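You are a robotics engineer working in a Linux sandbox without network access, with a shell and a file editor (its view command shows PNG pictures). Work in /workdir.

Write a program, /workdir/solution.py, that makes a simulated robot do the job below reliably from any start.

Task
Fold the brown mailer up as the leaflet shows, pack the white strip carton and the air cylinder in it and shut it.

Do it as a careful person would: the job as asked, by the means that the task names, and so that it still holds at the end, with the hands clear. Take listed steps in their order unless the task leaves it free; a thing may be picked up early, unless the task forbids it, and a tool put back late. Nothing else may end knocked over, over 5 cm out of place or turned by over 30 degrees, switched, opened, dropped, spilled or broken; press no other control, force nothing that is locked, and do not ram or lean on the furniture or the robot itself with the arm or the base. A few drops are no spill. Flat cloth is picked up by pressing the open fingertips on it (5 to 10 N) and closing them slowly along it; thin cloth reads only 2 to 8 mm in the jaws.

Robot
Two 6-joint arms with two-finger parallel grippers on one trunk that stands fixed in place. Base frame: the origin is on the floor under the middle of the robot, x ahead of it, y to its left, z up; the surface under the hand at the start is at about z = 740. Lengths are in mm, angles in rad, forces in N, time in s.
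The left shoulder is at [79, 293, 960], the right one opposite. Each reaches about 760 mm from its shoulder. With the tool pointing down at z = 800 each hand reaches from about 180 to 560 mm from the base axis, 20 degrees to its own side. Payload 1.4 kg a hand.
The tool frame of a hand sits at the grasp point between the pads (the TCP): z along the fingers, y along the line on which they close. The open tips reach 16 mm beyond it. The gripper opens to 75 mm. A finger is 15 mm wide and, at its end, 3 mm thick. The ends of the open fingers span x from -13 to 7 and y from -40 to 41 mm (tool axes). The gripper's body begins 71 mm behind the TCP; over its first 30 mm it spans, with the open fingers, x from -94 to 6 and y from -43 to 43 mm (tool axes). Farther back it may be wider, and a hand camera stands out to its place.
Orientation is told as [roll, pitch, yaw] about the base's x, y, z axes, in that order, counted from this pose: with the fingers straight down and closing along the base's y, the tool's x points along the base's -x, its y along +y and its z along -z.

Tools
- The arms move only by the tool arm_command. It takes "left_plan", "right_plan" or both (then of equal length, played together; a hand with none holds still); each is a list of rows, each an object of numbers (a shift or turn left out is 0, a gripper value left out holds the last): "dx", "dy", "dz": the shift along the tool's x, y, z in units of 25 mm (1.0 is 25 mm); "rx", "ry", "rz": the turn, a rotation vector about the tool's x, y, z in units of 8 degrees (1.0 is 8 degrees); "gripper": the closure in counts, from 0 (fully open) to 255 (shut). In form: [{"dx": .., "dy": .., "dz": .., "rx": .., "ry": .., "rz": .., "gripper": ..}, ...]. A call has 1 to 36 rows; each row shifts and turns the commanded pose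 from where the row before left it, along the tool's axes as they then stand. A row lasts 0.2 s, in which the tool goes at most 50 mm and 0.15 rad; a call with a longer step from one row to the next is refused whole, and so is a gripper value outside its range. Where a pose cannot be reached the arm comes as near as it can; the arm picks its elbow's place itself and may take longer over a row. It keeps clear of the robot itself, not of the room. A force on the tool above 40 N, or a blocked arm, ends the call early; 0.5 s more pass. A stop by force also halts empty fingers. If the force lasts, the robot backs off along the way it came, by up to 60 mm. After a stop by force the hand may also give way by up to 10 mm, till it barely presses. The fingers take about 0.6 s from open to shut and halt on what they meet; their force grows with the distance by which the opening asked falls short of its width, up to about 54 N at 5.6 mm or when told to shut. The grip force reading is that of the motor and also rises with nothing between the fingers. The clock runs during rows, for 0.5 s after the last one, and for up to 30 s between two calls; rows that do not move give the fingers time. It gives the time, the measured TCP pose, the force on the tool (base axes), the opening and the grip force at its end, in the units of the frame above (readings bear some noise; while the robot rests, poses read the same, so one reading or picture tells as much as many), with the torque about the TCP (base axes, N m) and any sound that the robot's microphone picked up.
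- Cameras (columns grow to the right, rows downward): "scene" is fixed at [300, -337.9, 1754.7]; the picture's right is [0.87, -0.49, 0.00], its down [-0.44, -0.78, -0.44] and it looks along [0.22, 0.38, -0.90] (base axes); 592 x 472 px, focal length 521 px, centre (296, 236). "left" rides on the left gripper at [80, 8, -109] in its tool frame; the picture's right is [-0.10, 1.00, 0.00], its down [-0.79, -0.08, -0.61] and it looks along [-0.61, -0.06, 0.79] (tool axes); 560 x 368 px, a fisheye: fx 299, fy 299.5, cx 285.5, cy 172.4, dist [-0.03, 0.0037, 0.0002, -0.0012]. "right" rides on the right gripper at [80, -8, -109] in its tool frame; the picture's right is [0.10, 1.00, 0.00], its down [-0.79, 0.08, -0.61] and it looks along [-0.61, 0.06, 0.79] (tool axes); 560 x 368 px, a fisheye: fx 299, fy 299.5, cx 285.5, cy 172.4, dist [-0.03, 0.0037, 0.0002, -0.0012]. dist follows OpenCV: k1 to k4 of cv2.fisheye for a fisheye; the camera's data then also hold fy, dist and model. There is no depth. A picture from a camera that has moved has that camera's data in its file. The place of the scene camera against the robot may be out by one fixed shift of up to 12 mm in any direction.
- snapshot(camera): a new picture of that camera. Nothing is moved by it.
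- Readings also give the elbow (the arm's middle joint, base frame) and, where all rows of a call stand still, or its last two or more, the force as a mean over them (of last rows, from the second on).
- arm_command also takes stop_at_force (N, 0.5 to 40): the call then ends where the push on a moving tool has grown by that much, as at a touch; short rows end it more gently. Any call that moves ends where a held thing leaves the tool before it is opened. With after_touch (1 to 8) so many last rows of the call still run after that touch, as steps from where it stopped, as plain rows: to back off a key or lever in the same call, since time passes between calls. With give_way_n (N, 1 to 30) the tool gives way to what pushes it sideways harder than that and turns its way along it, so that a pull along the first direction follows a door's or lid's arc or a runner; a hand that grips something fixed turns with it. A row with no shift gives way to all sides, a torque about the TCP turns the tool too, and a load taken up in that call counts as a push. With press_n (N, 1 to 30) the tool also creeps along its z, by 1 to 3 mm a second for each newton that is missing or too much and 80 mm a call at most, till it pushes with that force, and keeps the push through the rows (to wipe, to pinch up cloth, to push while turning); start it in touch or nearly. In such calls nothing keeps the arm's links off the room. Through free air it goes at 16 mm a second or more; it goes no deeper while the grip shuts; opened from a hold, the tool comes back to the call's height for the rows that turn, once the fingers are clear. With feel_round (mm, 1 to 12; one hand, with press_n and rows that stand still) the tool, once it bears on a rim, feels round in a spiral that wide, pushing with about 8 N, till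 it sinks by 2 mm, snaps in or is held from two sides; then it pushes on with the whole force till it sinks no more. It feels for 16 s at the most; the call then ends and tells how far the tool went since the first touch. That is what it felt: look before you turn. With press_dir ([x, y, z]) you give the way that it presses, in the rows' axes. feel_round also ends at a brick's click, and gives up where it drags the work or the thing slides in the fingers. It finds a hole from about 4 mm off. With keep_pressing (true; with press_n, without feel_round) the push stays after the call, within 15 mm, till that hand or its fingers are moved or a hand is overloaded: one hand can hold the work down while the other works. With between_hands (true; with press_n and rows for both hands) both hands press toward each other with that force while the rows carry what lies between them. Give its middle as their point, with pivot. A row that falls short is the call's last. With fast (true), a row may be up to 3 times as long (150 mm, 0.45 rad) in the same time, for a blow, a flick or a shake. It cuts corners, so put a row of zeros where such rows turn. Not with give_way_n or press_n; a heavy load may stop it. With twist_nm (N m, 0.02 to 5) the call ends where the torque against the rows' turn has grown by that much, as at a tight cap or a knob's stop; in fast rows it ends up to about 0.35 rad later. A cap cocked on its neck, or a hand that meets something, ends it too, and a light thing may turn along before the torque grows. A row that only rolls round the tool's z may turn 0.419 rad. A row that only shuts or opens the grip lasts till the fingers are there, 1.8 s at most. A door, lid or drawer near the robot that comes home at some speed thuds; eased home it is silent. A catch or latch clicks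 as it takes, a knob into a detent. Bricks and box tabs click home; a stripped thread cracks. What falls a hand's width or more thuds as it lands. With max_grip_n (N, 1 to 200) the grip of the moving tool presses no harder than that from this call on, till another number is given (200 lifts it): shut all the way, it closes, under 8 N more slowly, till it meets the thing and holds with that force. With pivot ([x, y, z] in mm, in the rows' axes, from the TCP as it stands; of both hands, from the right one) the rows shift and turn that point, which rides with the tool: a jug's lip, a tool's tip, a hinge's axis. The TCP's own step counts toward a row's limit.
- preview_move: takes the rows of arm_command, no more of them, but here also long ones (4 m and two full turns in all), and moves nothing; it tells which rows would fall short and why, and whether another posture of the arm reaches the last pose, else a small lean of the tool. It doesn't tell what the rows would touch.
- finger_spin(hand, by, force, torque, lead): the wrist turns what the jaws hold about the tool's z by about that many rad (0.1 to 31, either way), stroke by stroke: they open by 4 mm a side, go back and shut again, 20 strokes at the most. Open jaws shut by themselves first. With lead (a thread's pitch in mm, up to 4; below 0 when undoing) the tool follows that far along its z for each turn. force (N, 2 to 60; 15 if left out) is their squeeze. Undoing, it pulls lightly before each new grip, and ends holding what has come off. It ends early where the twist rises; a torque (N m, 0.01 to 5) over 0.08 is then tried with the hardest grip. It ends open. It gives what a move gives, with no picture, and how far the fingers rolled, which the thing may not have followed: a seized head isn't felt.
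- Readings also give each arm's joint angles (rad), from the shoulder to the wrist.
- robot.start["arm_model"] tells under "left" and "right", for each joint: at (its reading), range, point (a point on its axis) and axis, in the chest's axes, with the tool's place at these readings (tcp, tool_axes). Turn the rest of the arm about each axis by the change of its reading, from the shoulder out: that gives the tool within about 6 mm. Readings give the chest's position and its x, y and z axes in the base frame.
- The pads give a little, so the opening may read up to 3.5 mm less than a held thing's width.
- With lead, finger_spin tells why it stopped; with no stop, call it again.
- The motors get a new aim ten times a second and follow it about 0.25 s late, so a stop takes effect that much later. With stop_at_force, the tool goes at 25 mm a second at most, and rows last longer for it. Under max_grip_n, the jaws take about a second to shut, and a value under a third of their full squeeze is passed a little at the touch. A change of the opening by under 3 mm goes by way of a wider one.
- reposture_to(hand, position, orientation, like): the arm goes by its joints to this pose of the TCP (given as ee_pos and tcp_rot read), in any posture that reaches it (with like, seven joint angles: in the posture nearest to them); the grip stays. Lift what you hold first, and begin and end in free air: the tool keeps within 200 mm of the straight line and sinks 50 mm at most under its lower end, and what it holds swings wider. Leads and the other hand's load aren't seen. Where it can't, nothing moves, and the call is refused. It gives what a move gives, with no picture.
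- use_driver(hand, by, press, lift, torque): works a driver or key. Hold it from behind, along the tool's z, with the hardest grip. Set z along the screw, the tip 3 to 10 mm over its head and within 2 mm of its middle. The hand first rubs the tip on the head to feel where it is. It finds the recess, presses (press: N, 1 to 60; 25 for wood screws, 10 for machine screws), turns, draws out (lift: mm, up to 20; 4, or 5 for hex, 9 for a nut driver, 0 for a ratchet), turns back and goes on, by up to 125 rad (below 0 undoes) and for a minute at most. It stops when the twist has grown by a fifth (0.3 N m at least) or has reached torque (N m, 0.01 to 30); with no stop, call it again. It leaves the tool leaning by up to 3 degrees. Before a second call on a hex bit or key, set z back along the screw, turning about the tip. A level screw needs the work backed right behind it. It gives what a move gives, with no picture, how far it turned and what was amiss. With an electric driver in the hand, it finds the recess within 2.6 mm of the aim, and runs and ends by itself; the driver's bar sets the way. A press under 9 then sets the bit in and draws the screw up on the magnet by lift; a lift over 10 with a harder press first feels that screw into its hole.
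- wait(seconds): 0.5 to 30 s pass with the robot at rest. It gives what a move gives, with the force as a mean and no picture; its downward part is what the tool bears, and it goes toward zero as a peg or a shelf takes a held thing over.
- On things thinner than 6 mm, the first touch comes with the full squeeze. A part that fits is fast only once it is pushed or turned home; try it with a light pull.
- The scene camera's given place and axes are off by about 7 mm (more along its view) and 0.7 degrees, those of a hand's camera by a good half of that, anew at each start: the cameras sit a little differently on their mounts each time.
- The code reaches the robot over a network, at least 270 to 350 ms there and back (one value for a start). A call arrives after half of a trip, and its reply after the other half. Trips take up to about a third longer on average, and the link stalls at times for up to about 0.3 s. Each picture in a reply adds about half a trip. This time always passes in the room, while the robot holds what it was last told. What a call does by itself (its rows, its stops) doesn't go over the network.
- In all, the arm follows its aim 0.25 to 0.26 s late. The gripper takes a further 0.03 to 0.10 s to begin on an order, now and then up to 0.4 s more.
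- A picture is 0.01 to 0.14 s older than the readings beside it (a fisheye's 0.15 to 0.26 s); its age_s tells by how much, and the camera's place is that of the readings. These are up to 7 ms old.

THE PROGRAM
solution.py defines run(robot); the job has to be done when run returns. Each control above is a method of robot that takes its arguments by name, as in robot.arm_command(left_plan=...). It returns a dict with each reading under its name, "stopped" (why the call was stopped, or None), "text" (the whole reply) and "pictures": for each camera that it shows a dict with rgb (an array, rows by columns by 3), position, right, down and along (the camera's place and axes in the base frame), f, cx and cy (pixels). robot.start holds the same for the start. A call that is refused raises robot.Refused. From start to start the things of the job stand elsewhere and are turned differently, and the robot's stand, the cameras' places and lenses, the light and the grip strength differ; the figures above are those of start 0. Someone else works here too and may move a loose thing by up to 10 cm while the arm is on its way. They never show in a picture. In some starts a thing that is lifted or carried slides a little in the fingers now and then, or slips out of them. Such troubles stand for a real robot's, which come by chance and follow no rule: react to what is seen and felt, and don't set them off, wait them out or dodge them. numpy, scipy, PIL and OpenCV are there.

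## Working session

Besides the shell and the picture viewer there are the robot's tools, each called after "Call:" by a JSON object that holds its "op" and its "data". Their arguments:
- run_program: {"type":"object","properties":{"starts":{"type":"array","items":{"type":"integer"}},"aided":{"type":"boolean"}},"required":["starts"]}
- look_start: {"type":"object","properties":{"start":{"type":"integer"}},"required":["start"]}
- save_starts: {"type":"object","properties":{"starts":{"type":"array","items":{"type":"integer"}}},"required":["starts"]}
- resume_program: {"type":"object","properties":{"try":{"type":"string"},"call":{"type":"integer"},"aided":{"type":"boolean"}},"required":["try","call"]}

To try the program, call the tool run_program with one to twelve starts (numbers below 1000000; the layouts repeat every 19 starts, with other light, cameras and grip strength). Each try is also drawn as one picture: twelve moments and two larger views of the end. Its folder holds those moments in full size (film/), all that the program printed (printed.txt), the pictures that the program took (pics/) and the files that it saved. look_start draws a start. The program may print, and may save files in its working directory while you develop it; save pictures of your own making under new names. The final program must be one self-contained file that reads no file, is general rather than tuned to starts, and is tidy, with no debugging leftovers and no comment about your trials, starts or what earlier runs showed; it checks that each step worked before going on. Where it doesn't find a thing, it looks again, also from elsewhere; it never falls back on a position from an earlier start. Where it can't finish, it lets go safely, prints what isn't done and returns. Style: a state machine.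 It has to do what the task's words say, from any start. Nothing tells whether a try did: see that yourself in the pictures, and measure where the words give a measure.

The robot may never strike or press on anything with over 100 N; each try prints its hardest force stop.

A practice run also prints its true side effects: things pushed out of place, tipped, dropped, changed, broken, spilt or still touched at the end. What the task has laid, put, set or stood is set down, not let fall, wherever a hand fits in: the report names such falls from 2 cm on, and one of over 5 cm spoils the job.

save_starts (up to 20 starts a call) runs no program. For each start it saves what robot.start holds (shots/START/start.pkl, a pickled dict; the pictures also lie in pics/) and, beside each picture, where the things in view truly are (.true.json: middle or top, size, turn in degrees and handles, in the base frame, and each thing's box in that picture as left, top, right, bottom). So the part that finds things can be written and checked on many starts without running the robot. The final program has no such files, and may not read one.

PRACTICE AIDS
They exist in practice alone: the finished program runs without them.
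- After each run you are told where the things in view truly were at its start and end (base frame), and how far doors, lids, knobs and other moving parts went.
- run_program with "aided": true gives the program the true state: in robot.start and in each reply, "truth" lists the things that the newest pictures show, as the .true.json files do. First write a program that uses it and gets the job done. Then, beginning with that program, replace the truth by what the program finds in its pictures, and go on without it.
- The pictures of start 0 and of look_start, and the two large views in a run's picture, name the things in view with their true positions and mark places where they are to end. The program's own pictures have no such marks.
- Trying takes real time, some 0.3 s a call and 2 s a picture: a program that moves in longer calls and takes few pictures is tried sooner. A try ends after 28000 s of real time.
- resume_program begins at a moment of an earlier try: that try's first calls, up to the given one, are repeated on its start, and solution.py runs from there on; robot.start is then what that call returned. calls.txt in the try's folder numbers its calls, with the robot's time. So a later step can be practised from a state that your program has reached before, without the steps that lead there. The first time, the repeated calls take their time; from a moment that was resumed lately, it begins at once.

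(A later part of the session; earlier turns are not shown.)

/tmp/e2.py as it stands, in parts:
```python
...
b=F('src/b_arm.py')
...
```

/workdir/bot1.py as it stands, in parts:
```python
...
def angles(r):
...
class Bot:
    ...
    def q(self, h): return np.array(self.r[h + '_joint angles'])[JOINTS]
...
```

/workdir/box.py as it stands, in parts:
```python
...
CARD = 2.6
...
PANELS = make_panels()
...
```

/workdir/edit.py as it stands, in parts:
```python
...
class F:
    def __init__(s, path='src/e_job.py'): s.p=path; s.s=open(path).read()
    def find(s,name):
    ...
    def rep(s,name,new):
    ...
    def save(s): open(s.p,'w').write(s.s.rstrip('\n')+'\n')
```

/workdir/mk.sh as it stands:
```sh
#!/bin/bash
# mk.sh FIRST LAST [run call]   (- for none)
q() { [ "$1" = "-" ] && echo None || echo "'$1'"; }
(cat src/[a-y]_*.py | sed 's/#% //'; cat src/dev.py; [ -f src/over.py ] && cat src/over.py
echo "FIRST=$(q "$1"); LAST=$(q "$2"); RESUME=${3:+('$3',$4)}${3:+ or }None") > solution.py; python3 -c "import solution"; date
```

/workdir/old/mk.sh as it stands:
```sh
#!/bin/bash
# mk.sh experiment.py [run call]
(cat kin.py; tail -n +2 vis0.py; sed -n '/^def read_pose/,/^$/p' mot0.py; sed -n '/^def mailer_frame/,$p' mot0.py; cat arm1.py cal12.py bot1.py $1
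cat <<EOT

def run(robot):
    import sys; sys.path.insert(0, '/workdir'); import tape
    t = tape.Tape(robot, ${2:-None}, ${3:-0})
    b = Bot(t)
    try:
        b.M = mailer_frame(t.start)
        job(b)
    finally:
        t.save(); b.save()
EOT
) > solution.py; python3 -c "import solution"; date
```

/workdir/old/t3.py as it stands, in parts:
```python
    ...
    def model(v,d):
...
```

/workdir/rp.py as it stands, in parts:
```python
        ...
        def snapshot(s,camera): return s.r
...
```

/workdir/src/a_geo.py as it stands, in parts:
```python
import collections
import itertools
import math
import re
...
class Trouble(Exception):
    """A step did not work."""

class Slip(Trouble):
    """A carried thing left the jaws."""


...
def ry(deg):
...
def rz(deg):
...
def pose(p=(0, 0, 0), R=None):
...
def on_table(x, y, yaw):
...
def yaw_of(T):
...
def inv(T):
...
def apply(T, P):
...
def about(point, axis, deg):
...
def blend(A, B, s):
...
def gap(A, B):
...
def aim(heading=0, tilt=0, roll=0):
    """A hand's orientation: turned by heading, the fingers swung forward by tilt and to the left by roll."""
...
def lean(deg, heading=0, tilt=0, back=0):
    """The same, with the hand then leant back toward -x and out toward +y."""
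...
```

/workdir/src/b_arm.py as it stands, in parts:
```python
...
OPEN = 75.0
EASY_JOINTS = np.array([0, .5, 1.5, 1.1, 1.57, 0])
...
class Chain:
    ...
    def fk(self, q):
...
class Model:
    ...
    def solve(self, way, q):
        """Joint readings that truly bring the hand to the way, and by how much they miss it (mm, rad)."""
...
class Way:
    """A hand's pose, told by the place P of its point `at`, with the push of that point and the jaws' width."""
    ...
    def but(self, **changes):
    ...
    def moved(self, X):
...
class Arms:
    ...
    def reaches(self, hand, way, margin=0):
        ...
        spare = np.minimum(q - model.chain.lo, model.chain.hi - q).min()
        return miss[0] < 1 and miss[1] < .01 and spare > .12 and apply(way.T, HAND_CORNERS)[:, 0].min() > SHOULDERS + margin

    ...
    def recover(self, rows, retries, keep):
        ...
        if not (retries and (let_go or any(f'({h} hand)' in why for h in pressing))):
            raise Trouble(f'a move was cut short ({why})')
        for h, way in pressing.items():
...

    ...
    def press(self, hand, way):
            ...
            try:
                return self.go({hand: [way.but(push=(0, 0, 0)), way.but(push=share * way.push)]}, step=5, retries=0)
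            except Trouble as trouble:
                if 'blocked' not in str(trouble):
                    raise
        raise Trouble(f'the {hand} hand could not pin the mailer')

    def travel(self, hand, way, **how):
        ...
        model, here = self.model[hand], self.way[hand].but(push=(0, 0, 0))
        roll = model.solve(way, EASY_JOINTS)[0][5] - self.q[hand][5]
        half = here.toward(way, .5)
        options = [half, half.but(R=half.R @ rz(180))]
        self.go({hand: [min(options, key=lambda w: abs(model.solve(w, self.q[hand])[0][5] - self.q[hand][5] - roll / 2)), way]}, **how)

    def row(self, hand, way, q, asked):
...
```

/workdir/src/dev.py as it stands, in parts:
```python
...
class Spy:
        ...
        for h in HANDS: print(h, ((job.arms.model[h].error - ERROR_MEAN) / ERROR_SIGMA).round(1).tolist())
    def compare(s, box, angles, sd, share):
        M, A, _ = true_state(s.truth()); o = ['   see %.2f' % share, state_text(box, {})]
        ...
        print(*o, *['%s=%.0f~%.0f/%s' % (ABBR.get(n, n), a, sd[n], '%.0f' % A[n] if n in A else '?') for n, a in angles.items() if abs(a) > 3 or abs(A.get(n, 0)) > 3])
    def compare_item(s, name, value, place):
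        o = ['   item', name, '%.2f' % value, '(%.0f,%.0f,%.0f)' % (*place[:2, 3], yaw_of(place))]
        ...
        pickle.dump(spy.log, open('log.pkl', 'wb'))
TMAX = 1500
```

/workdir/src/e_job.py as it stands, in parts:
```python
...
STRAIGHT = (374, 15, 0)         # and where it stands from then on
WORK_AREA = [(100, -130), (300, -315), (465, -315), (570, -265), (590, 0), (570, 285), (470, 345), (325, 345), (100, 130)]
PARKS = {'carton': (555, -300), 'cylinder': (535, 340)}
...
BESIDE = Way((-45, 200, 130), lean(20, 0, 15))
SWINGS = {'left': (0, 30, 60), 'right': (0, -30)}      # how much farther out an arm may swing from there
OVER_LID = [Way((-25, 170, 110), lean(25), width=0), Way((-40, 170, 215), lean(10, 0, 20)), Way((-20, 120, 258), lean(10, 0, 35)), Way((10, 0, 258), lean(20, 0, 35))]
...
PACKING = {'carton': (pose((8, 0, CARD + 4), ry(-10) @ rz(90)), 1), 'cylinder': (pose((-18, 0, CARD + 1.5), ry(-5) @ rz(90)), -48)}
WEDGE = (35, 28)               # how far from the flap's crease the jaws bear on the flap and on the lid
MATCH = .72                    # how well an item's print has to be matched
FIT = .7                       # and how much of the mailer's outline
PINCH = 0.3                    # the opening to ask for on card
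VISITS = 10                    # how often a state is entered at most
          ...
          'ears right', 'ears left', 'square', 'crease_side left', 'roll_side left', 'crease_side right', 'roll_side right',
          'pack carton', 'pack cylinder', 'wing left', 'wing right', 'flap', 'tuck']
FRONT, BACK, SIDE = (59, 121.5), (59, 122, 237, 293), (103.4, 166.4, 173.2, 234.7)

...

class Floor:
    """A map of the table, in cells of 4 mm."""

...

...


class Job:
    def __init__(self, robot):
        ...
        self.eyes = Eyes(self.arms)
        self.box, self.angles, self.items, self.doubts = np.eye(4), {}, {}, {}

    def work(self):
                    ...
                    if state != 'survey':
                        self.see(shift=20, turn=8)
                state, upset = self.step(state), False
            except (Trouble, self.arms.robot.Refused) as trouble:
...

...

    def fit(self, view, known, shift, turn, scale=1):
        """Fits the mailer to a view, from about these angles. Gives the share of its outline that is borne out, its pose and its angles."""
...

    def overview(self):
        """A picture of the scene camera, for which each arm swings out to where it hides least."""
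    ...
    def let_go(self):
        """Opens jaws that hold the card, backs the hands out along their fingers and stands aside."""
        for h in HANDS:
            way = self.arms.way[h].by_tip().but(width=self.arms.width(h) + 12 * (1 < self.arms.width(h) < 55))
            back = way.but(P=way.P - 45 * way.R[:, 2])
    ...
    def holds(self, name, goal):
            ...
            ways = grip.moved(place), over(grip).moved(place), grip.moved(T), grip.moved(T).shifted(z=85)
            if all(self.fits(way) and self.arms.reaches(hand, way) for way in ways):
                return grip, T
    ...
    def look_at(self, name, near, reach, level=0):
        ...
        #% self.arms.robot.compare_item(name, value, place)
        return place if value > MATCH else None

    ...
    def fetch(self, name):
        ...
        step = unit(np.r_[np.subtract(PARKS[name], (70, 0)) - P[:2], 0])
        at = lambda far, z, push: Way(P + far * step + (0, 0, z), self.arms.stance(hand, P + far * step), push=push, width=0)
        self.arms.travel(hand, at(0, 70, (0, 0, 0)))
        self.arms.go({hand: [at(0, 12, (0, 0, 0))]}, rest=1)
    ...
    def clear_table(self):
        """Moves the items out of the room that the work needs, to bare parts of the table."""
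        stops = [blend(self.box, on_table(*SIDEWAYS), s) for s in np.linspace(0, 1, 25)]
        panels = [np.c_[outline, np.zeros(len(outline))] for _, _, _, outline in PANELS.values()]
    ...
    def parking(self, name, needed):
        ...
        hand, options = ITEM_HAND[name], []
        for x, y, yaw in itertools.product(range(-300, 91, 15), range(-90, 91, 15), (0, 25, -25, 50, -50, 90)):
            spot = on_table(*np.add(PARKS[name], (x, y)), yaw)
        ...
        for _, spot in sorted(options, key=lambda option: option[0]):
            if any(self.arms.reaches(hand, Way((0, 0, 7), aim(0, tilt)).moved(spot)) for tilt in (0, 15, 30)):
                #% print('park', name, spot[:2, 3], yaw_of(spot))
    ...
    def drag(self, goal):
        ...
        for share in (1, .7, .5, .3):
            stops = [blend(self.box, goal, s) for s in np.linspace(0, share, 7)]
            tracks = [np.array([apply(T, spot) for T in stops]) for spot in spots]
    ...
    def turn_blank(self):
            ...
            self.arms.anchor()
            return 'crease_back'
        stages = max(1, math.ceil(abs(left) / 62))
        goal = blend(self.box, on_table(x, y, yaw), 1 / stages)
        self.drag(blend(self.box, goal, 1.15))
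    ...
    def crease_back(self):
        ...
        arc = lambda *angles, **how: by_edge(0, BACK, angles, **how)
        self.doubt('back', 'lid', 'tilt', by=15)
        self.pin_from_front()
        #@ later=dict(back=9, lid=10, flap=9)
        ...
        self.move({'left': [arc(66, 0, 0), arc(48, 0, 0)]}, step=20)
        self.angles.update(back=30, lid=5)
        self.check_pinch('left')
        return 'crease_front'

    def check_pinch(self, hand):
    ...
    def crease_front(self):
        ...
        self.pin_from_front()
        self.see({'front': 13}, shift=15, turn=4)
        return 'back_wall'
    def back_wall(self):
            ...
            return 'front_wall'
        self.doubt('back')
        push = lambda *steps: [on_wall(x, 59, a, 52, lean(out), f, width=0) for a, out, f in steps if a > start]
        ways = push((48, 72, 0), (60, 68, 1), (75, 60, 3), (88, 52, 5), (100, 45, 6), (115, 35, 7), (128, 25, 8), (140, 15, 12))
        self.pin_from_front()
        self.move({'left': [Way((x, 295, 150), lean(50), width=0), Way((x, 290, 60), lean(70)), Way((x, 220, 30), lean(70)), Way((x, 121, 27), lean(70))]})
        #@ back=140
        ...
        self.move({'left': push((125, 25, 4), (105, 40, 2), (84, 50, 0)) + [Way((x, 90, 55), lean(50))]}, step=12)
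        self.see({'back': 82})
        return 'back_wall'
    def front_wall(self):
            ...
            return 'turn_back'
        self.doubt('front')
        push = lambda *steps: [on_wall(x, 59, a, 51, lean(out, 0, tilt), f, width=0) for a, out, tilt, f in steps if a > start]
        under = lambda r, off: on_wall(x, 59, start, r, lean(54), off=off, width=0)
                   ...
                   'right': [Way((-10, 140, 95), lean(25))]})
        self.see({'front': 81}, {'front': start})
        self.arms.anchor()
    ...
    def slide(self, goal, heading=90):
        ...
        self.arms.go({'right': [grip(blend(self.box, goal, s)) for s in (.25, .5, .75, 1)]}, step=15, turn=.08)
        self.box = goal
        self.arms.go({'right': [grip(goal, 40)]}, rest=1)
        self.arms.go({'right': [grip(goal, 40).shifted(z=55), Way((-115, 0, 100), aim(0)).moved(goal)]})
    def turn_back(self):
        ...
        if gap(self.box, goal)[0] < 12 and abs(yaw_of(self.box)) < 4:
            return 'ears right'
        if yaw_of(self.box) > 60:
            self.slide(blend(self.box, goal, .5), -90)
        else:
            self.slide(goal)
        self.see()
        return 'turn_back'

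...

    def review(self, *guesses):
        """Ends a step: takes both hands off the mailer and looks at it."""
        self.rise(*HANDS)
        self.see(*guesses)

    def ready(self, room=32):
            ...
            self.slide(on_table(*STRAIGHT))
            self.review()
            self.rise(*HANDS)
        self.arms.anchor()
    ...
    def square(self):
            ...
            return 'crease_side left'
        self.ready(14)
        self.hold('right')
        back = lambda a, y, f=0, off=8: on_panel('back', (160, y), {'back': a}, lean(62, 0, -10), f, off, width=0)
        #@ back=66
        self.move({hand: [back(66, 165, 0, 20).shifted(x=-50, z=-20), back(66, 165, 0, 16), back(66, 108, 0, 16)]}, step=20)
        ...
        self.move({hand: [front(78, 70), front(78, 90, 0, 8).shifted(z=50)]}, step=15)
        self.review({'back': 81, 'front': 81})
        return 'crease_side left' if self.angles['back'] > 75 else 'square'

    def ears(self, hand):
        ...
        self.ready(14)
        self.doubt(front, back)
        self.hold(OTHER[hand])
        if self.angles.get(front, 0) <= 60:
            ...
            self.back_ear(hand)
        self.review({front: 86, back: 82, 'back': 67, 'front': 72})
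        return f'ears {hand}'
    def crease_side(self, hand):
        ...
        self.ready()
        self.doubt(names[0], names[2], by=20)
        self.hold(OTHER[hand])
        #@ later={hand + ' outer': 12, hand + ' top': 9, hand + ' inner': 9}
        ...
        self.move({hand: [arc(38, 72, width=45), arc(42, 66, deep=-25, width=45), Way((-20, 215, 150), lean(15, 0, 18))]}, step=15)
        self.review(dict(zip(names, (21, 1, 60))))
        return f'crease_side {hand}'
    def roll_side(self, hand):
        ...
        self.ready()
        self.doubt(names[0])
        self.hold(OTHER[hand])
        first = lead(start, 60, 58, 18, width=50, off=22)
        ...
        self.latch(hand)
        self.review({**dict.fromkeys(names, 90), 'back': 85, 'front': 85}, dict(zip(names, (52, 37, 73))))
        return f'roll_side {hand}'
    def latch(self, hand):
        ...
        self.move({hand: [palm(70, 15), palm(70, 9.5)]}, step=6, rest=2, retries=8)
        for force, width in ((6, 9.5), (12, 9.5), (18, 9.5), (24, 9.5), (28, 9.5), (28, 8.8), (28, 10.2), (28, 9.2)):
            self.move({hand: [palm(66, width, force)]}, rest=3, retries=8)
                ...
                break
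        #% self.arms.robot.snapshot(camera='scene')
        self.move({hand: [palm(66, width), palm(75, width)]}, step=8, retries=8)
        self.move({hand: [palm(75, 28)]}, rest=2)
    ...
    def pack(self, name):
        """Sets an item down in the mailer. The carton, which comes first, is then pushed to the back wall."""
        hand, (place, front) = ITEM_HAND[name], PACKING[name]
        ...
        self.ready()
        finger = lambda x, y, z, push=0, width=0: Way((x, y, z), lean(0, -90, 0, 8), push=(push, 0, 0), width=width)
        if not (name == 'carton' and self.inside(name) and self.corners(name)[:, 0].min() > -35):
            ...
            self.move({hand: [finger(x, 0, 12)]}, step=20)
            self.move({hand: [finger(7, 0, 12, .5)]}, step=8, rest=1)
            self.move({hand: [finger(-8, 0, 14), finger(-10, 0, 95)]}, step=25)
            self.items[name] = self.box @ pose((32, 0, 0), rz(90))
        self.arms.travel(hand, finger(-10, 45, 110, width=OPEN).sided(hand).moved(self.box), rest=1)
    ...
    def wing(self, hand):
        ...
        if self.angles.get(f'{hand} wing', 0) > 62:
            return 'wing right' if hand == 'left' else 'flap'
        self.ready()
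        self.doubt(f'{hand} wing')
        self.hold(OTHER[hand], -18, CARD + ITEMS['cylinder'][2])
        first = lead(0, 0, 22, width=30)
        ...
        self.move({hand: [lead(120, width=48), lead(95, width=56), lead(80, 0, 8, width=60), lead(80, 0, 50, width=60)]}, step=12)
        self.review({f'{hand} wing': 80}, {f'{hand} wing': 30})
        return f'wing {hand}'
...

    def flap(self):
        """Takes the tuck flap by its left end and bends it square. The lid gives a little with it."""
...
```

```bash
cd /workdir; mkdir -p old/src_057; cp src/*.py old/src_057/; cat edit.py; cat > ed1.py <<'E'
from edit import F
f=F('src/a_geo.py')
f.rep("import collections\n","import collections\nimport contextlib\n")
f.rep('''class Slip(Trouble):''','''class Blocked(Trouble):
    """The robot took an arm for blocked and let up."""


class Slip(Trouble):''')
f.save()
f=F('src/b_arm.py')
f.rep("return miss[0] < 1 and miss[1] < .01 and spare > .12 and","return miss[0] < 1 and miss[1] < .01 and spare > .12 and q[2] > .55 and")
f.rep("raise Trouble(f'a move was cut short ({why})')","raise (Blocked if 'blocked' in why else Trouble)(f'a move was cut short ({why})')")
f.rep('''            try:
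                return self.go({hand: [way.but(push=(0, 0, 0)), way.but(push=share * way.push)]}, step=5, retries=0)
            except Trouble as trouble:
                if 'blocked' not in str(trouble):
                    raise
''','''            with contextlib.suppress(Blocked):
                return self.go({hand: [way.but(push=(0, 0, 0)), way.but(push=share * way.push)]}, step=5, retries=0)
''')
f.rep('''        roll = model.solve(way, EASY_JOINTS)[0][5] - self.q[hand][5]
        half = here.toward(way, .5)
        options = [half, half.but(R=half.R @ rz(180))]
        self.go({hand: [min(options, key=lambda w: abs(model.solve(w, self.q[hand])[0][5] - self.q[hand][5] - roll / 2)), way]}, **how)
''','''        q = (model.solve(way, EASY_JOINTS)[0] + self.q[hand]) / 2
        half = here.toward(way, .5)
        half = min([half, half.but(R=half.R @ rz(180))], key=lambda w: gap(w.T, model.chain.fk(q))[1])
        self.go({hand: [half, way]}, **how)
''')
f.save()
f=F('src/e_job.py')
f.rep("self.box, self.angles, self.items, self.doubts = np.eye(4), {}, {}, {}","self.box, self.angles, self.items, self.outcomes = np.eye(4), {}, {}, [{}]")
f.rep("                        self.see(shift=20, turn=8)\n                state","                        self.outcomes.reverse()\n                        self.see(shift=20, turn=8)\n                state")
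s=f.s; a=s.index("    def fit(self"); b=s.index("    def overview(self)")
f.s=s[:a]+'''    def expect(self, *outcomes):
        """Notes the angles at which a step may leave the creases, the hoped-for ones first. They may also stay as they are."""
        self.outcomes = [*outcomes, {}]

    def fit(self, view, angles, loose, shift, turn):
        """Fits the mailer to a view. Its angles are known, but for the loose ones, which may be off by so many degrees."""
        names = list(PANELS)[1:] + ['tilt']
        sigma = np.array([loose.get(n, 1.5 * (n in PANELS)) for n in names])
        mean = np.array([angles.get(n, 0) for n in names])
        flat = lambda u: self.box @ pose((shift * u[0], shift * u[1], 0), rz(turn * u[2]))
        state = lambda u: (flat(u) @ about((59, 0, 0), (0, 1, 0), mean[-1] + sigma[-1] * u[-1]), dict(zip(names, mean + sigma * u[3:])))
        u, covariance, share = settle([view], state, 3 + len(names))
        box, found = state(u)
        #% self.arms.robot.compare(flat(u), {n: found[n] for n in loose}, share, (view.card * view.cover(box, found)).sum())
        return Fit((view.card * view.cover(box, found)).sum(), share, flat(u), {**angles, **{n: found[n] for n in loose}})

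    def judge(self, view, shift, turn, scale):
        """The best fit among the outcomes. Later ones, and angles in between, have to explain the view clearly better."""
        loose = {n: scale * max(6, abs(angle - self.angles.get(n, 0)) / 3) for outcome in self.outcomes for n, angle in outcome.items()}
        if scale > 1:
            loose = {**dict.fromkeys(self.angles, 4 * scale), **loose}
        better = lambda a, b: b if b.overlap > a.overlap + CLEARLY else a
        fit = lambda angles, loose: self.fit(view, {**self.angles, **angles}, loose, scale * shift, scale * turn)
        best = functools.reduce(better, [fit(outcome, {}) for outcome in self.outcomes])
        return better(best, fit(best.angles, loose)) if loose else best

    def see(self, shift=10, turn=3):
        """Looks at the mailer. In doubt, looks again with the arms away and allows for more."""
        for look, scales in ((lambda: self.eyes.look('scene'), [1]), (self.overview, [1, 2, 4])):
            view = look()
            for scale in scales if look == self.overview or view.shown(self.box, {**self.angles, **self.outcomes[0]}) > .45 else []:
                fit = self.judge(view, shift, turn, scale)
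                if fit.share > FIT:
                    self.angles, self.outcomes = fit.angles, [{}]
                    return self.moved_to(fit.box)
        raise Trouble('the mailer does not look as it should')

    def moved_to(self, box):
        """Notes the mailer's new pose. What lies in it has gone along."""
        self.items.update({name: box @ inv(self.box) @ place for name, place in self.items.items() if self.inside(name)})
        self.box = box

'''+s[b:]
f.rep("FRONT, BACK, SIDE =","Fit = collections.namedtuple('Fit', 'overlap share box angles')\nFRONT, BACK, SIDE =")
f.rep("PINCH = 0.3 ","CLEARLY = 70                   # how many more pixels a less likely outcome has to explain\nPINCH = 0.3 ")
f.rep('''"""Opens jaws that hold the card, backs''','''"""Opens jaws that may hold the card, backs''')
f.rep("but(width=self.arms.width(h) + 12 * (1 < self.arms.width(h) < 55))","but(width=OPEN * (self.arms.width(h) > 1))")
f.rep("if all(self.fits(way) and self.arms.reaches(hand, way) for way in ways):","if all(self.fits(way) and self.arms.reaches(hand, way, 23) for way in ways):")
f.rep("return place if value > MATCH else None","return place if value > MATCH - .07 * (level > 0) else None")
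f.rep('''        at = lambda far, z, push: Way(P + far * step + (0, 0, z), self.arms.stance(hand, P + far * step), push=push, width=0)
''','''        stances = [self.arms.stance(hand, P), ry(15) @ aim(90), ry(15) @ aim(-90)]
        R = next((R for R in stances if self.arms.reaches(hand, Way(P, R), 23)), stances[0])
        at = lambda far, z, push: Way(P + far * step + (0, 0, z), R, push=push, width=0)
''')
f.rep("itertools.product(range(-300, 91, 15), range(-90, 91, 15), (0, 25, -25, 50, -50, 90))","itertools.product(range(-300, 136, 15), range(-135, 136, 15), (0, 25, -25, 50, -50, 90))")
f.rep("Way((0, 0, 7), aim(0, tilt)).moved(spot)) for tilt in (0, 15, 30))","Way((0, 0, 7), aim(0, tilt)).moved(spot), 23) for tilt in (0, 15, 30, 42))")
f.rep("stops = [blend(self.box, on_table(*SIDEWAYS), s) for s in np.linspace(0, 1, 25)]","stops = course(self.box, on_table(*SIDEWAYS), 1, 25)")
f.rep("stops = [blend(self.box, goal, s) for s in np.linspace(0, share, 7)]","stops = course(self.box, goal, share, 7)")
f.rep('''class Floor:''','''def course(start, goal, share, count):
    """Poses of the flat blank along a share of its way to the goal, which bends round the robot's column."""
    stops = [blend(start, goal, s) for s in np.linspace(0, share, count)]
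    short = [max(0, COLUMN - np.hypot(*apply(T, OUTLINE_POINT)[:, :2].T).min()) for T in stops]
    return [pose((min(x, 12 * k), 0, 0)) @ T for k, (x, T) in enumerate(zip(short, stops))]


class Floor:''')
f.rep("WORK_AREA =","COLUMN = 102                   # how far the blank keeps from the robot's axis\nWORK_AREA =")
f.rep("        self.doubt('back', 'lid', 'tilt', by=15)\n","        self.expect({'back': 26, 'lid': 7, 'tilt': 0}, {'back': 26, 'lid': 7, 'tilt': 25})\n")
f.rep("        self.angles.update(back=30, lid=5)\n        self.check_pinch('left')\n","        self.check_pinch('left')\n        self.angles.update(back=26, lid=7, tilt=0)\n")
f.rep("            return 'crease_back'\n        self.move({'right': [Way((-15, 30, 20)","            return 'crease_back'\n        self.expect({'front': 14}, {'front': 14, 'tilt': 25}, {'tilt': 25})\n        self.move({'right': [Way((-15, 30, 20)")
f.rep("self.see({'front': 13}, shift=15, turn=4)","self.expect({'front': 14, 'back': 25})\n        self.see(shift=15, turn=4)")
f.rep("self.doubt('back')\n","self.expect({'back': 81, 'tilt': 0})\n")
f.rep("Way((x, 295, 150), lean(50), width=0), Way((x, 290, 60), lean(70)), Way((x, 220, 30), lean(70))","Way((25, 295, 150), lean(50), width=0), Way((25, 290, 60), lean(70)), Way((12, 220, 30), lean(70))")
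f.rep("self.see({'back': 82})","self.see()")
f.rep("self.doubt('front')\n","self.expect({'front': 82})\n")
f.rep("self.see({'front': 81}, {'front': start})","self.see()")
f.rep("        self.box = goal\n        self.arms.go({'right': [grip(goal, 40)]}","        self.moved_to(goal)\n        self.arms.go({'right': [grip(goal, 40)]}")
f.rep("            return 'ears right'\n        if yaw_of","            return 'ears right'\n        self.angles['back'] = min(self.angles['back'], 77)\n        if yaw_of")
f.rep('''    def review(self, *guesses):''','''    def review(self):''')
f.rep("        self.see(*guesses)\n","        self.see()\n")
f.rep("        self.ready(14)\n        self.hold('right')\n","        self.ready(14)\n        self.expect({'back': 81, 'front': 82})\n        self.hold('right')\n")
f.rep("self.review({'back': 81, 'front': 81})\n        return 'crease_side left' if self.angles['back'] > 75 else 'square'","self.review()\n        return 'square'")
f.rep("self.doubt(front, back)\n","self.expect({front: 87, back: 82, 'back': 65, 'front': 72})\n")
f.rep("self.review({front: 86, back: 82, 'back': 67, 'front': 72})","self.review()")
f.rep("self.doubt(names[0], names[2], by=20)\n","self.expect(dict(zip(names, (20, 0, 61))), dict(zip(names, (20, 0, 5))))\n")
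f.rep("self.review(dict(zip(names, (21, 1, 60))))","self.review()")
f.rep("self.doubt(names[0])\n","self.expect({**dict(zip(names, (90, 79, 100))), **dict.fromkeys((f'{hand} front ear', f'{hand} back ear'), 90), 'back': 84, 'front': 84},\n                    dict(zip(names, (52, 37, 73))))\n")
f.rep("self.review({**dict.fromkeys(names, 90), 'back': 85, 'front': 85}, dict(zip(names, (52, 37, 73))))","self.review()")
s=f.s; a=s.index("        for force, width in ((6, 9.5)"); b=s.index("        #% self.arms.robot.snapshot(camera='scene')\n        self.move({hand: [palm(66, width)")
f.s=s[:a]+'''        for force, width in zip([7, 14, 20] + [26.5] * 14, [9.5] * 4 + [8.8, 10.2, 9.2] * 4):
            with contextlib.suppress(Blocked):
                self.move({hand: [palm(66, width, force)]}, rest=3, retries=8)
            #@ **{hand + ' top': 90, hand + ' inner': 90}
            if self.arms.clicks > clicks:
                break
        else:
            self.move({hand: [palm(70, width)]}, step=8, retries=8)
            raise Trouble('the tabs did not click')
'''+s[b:].replace("        #% self.arms.robot.snapshot(camera='scene')\n        self.move({hand: [palm(66, width)","        self.move({hand: [palm(66, width)",1)
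f.rep("The carton, which comes first, is then pushed to the back wall.","The jaws then spread between the front wall and the carton, which comes first.")
f.rep("finger = lambda x, y, z, push=0, width=0: Way((x, y, z), lean(0, -90, 0, 8), push=(push, 0, 0), width=width)","finger = lambda x, y, z, width=0: Way((x, y, z), lean(0, -90, 0, 8), width=width)")
f.rep('''            self.move({hand: [finger(7, 0, 12, .5)]}, step=8, rest=1)
            self.move({hand: [finger(-8, 0, 14), finger(-10, 0, 95)]}, step=25)
''','''            self.move({hand: [finger(-25, 0, 12, 14), finger(-20, 0, 12, 29), finger(-15, 0, 12, 44)]}, step=3, rest=2)
            self.move({hand: [finger(-16, 0, 13, 26), finger(-16, 0, 20), finger(-12, 0, 95)]}, step=25)
''')
f.rep("self.doubt(f'{hand} wing')\n","self.expect({f'{hand} wing': 83, 'back': 86, 'front': 83})\n")
f.rep("self.review({f'{hand} wing': 80}, {f'{hand} wing': 30})","self.review()")
f.rep("return 'wing right' if hand == 'left' else 'flap'","return 'wing right' if hand == 'left' else 'tuck'")
f.rep("'wing right', 'flap', 'tuck']","'wing right', 'tuck']")
s=f.s; a=s.index("    def flap(self)")
f.s=s[:a]+'''    def flap_grip(self, lid, flap, push=0, out=0, width=0):
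        """The left hand's jaws on the left end of the tuck flap, or `out` from it, pushing along the lid."""
        way = Way((277, 73 + out, CARD / 2), ry(90) @ lean(75, 90), width=width).moved(self.lid_pose(lid, flap))
        return way.but(push=-push * self.lid_pose(lid)[:3, 0])

    def wedge_grip(self, lid, width, along=0, down=0, tilt=None):
        """The right hand's far jaw on the lid, and its near jaw ahead of the flap's crease."""
        T = self.lid_pose(lid)
        R = ry(WEDGE_TILT - lid if tilt is None else -tilt) @ lean(40, -90)
        return Way(apply(T, (237 - WEDGE, 0, 0)), R, (6, width / 2, 16), -along * T[:3, 0] - (0, 0, down), width)

    def bend_flap(self, lid):
        """Takes the tuck flap by its end and bends it past square, while the lid comes to that angle."""
        start, flap = self.lid, self.angles.get('flap', 0)
        self.move({'left': [BY_FLAP, self.flap_grip(start, flap, 0, 50, 50), self.flap_grip(start, flap, 0, 0, 50)]}, step=25, rest=1)
        self.move({'left': [self.flap_grip(start, flap)]}, rest=1)
        self.check_pinch('left')
        #@ flap=104, lid=lid - self.angles['back']
        self.move({'left': [self.flap_grip(start, flap, 4)] + [self.flap_grip(lid, a, 4.5) for a in (16, 35, 55, 75, 92, 110) if a > flap + 10]},
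                  step=7, turn=.08, retries=6)
        self.check_pinch('left')

    def take_wedge(self, lid):
        """Takes lid and flap like a wedge with the right hand, and the left hand away. Gives the opening that keeps the flap bent."""
        wedge = self.wedge_grip(lid + 2, 36)
        wedge = Way(apply(wedge.T, (6, 0, 16)), wedge.R, (6, 0, 16), width=70)
        self.move({'right': [wedge.but(P=(-20, 170, 240), R=lean(35, -45, 10)), wedge.shifted(z=50), wedge]}, step=25, rest=1)
        self.move({'right': [wedge.but(width=0)]}, rest=16, max_grip_n=5)
        width = self.arms.width('right')
        #% self.arms.robot.snapshot(camera='scene')
        if not 24 < width < 56:
            raise Trouble('lid and flap are not between the jaws')
        self.move({'right': [wedge.but(width=width - 1)]}, rest=3, max_grip_n=200, retries=6)
        self.move({'left': [self.flap_grip(lid, 108, width=8)]}, rest=2, retries=6)
        self.move({'left': [self.flap_grip(lid, 108, 0, 50, 8), BY_FLAP]}, step=20, retries=6)
        #% self.arms.robot.snapshot(camera='scene')
        #@ flap=112
        self.move({'right': [wedge.but(width=width - 4.5)]}, rest=2, retries=6)
        return width - 4.5

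    def tuck(self):
        """Carries the wedge of lid and flap down till the flap is behind the front wall, frees the flap and presses the lid home."""
        if self.lid > 168:
            return 'done'
        self.ready()
        turn = lambda lid: lid - self.angles['back']
        start = min(self.lid + 8, 112)
        self.expect({'lid': turn(181), 'flap': 84, 'left wing': 89, 'right wing': 89}, {'lid': turn(160), 'flap': 22}, {'lid': turn(start + 10), 'flap': 58})
        self.bend_flap(start)
        width = self.take_wedge(start)
        #% self.arms.robot.snapshot(camera='scene')
        #@ lid=turn(147)
        self.move({'right': [self.wedge_grip(lid, width, along, 1) for lid, along in ((start + 8, 3), (125, 3), (136, 2.2), (147, 1.6))]}, step=6, retries=6)
        #% self.arms.robot.snapshot(camera='scene')
        #@ lid=turn(160)
        self.move({'right': [self.wedge_grip(155, width, 1.3, 1.5)]}, step=6, rest=1, retries=6)
        more = np.clip(self.arms.lag('right')[2], -15, 5)
        self.move({'right': [self.wedge_grip(160, width, 1.2, 1.5).shifted(z=more)]}, step=5, rest=1, retries=6)
        #% self.arms.robot.snapshot(camera='scene')
        #@ flap=92, lid=turn(164)
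        self.move({'right': [self.wedge_grip(lid, width + wider, 0, 2.5, tilt).shifted(z=more) for lid, wider, tilt in ((162, 8, 35), (164, 18, 20))]}, step=5, retries=6)
        #% self.arms.robot.snapshot(camera='scene')
        #@ flap=84, lid=turn(181)
        self.move({'right': [self.wedge_grip(lid, 64, 0, down, tilt) for lid, down, tilt in ((169, 3, 6), (176, 5, 0), (182, 9, 0))]}, step=5, retries=6)
        #% self.arms.robot.snapshot(camera='scene')
        self.arms.wait(10)
        self.move({'right': [self.wedge_grip(181, 64, tilt=0).shifted(z=z) for z in (0, 30)]}, step=4)
        self.arms.wait(5)
        self.review()
        #% self.arms.robot.snapshot(camera='right'), self.arms.robot.snapshot(camera='left')
        return 'tuck'
'''
f.rep("WEDGE = (35, 28)               # how far from the flap's crease the jaws bear on the flap and on the lid","WEDGE, WEDGE_TILT = 28, 115    # how far from the flap's crease a jaw bears on the lid, and the lid's angle at which that hand is upright")
f.rep("SWINGS =","BY_FLAP = Way((15, 200, 225), lean(40, 80, 15), width=50)\nSWINGS =")
f.save()
f=F('src/a_geo.py'); f.rep("import contextlib\n","import contextlib\nimport functools\n"); f.save()
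f=F('src/dev.py')
s=f.s; a=s.index("    def compare(s"); b=s.index("    def compare_item")
f.s=s[:a]+'''    def compare(s, box, angles, share, overlap):
        M, A, _ = true_state(s.truth()); o = ['   see %.2f %d' % (share, overlap), state_text(box, {})]
        if M is not None and s.G is not None:
            D = inv(s.G @ M) @ box; o.append('err(%.1f,%.1f,%.1f)' % (*D[:2, 3], yaw_of(D)))
        print(*o, *['%s=%.0f/%s' % (ABBR.get(n, n), a, '%.0f' % A[n] if n in A else '?') for n, a in angles.items()])
'''+s[b:]
f.rep("TMAX = 1500","TMAX = 1600")
f.save()
E
python3 ed1.py; grep -n 'doubt' src/e_job.py; ./mk.sh - -
```

```text
import re
class F:
    def __init__(s, path='src/e_job.py'): s.p=path; s.s=open(path).read()
    def find(s,name):
        m=re.search(r'^( *)def %s\(.*?(?=^\1def |^class |^\1@|\Z)'%name,s.s,re.S|re.M); assert m,name; return m
    def rep(s,name,new):
        m=s.find(name); s.s=s.s[:m.start()]+(new.strip('\n')+'\n\n' if new else '')+s.s[m.end():]
    def sub(s,a,b):
        assert a in s.s,a; s.s=s.s.replace(a,b)
    def add(s,new): s.s=s.s.rstrip('\n')+'\n\n'+new.strip('\n')+'\n'
    def save(s): open(s.p,'w').write(s.s.rstrip('\n')+'\n')
73:        self.box, self.angles, self.items, self.doubts = np.eye(4), {}, {}, {}
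125:        sigma = np.array([scale * self.doubts.get(n, 7 * (n in known)) or 1.5 * (n in PANELS) for n in names])
132:        return share, flat(u), {n: angles[n] for n in PANELS if n in known or n in self.doubts}
134:    def doubt(self, *names, by=25):
136:        self.doubts = dict.fromkeys(names, by)
139:        """Looks at the mailer, whose angles should now be as in one of the guesses. In doubt, looks again with the arms away."""
147:                    self.box, self.angles, self.doubts = box, angles, {}
463:        self.doubt('back', 'lid', 'tilt', by=15)
507:        self.doubt('back')
525:        self.doubt('front')
653:        self.doubt(front, back)
669:        self.doubt(names[0], names[2], by=20)
703:        self.doubt(names[0])
772:        self.doubt(f'{hand} wing')
806:        self.doubt('lid', 'flap', by=10)
853:        self.doubt('lid', 'flap')
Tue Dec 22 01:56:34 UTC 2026Traceback (most recent call last):
  File "/workdir/ed1.py", line 3, in <module>
    f.rep("import collections\n","import collections\nimport contextlib\n")
    ~~~~~^^^^^^^^^^^^^^^^^^^^^^^^^^^^^^^^^^^^^^^^^^^^^^^^^^^^^^^^^^^^^^^^^^
  File "/workdir/edit.py", line 7, in rep
    m=s.find(name); s.s=s.s[:m.start()]+(new.strip('\n')+'\n\n' if new else '')+s.s[m.end():]
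  File "/workdir/edit.py", line 5, in find
    m=re.search(r'^( *)def %s\(.*?(?=^\1def |^class |^\1@|\Z)'%name,s.s,re.S|re.M); assert m,name; return m
                                                                                           ^
AssertionError: import collections
```

```bash
cd /workdir && ls && wc -l src/*.py && diff -r src old/src_057 && echo same && cat edit.py && cat mk.sh
```

```text
__pycache__
arm1.py
bl.py
bot1.py
box.py
cal12.py
ck.py
ed1.py
edit.py
geo.py
hl.py
kin.py
lib0.py
low.pkl
lp.py
lt.sh
mk.sh
mont.py
mont2.py
mot0.py
old
oor.py
p1.py
p2.py
p3.py
p4.py
p5.py
p6.py
p7.py
p8.py
ph.py
pics
plan.py
q1.py
q2.py
q3.py
rp.py
runs
shots
solution.py
src
st.py
start0
t1.py
tape.py
tr.sh
v1.py
vis0.py
  141 src/a_geo.py
  301 src/b_arm.py
   35 src/c_box.py
  331 src/d_see.py
   97 src/dev.py
  874 src/e_job.py
 1779 total
same
import re
class F:
    def __init__(s, path='src/e_job.py'): s.p=path; s.s=open(path).read()
    def find(s,name):
        m=re.search(r'^( *)def %s\(.*?(?=^\1def |^class |^\1@|\Z)'%name,s.s,re.S|re.M); assert m,name; return m
    def rep(s,name,new):
        m=s.find(name); s.s=s.s[:m.start()]+(new.strip('\n')+'\n\n' if new else '')+s.s[m.end():]
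    def sub(s,a,b):
        assert a in s.s,a; s.s=s.s.replace(a,b)
    def add(s,new): s.s=s.s.rstrip('\n')+'\n\n'+new.strip('\n')+'\n'
    def save(s): open(s.p,'w').write(s.s.rstrip('\n')+'\n')
#!/bin/bash
# mk.sh FIRST LAST [run call]   (- for none)
q() { [ "$1" = "-" ] && echo None || echo "'$1'"; }
(cat src/[a-y]_*.py | sed 's/#% //'; cat src/dev.py; [ -f src/over.py ] && cat src/over.py
echo "FIRST=$(q "$1"); LAST=$(q "$2"); RESUME=${3:+('$3',$4)}${3:+ or }None") > solution.py; python3 -c "import solution"; date
```

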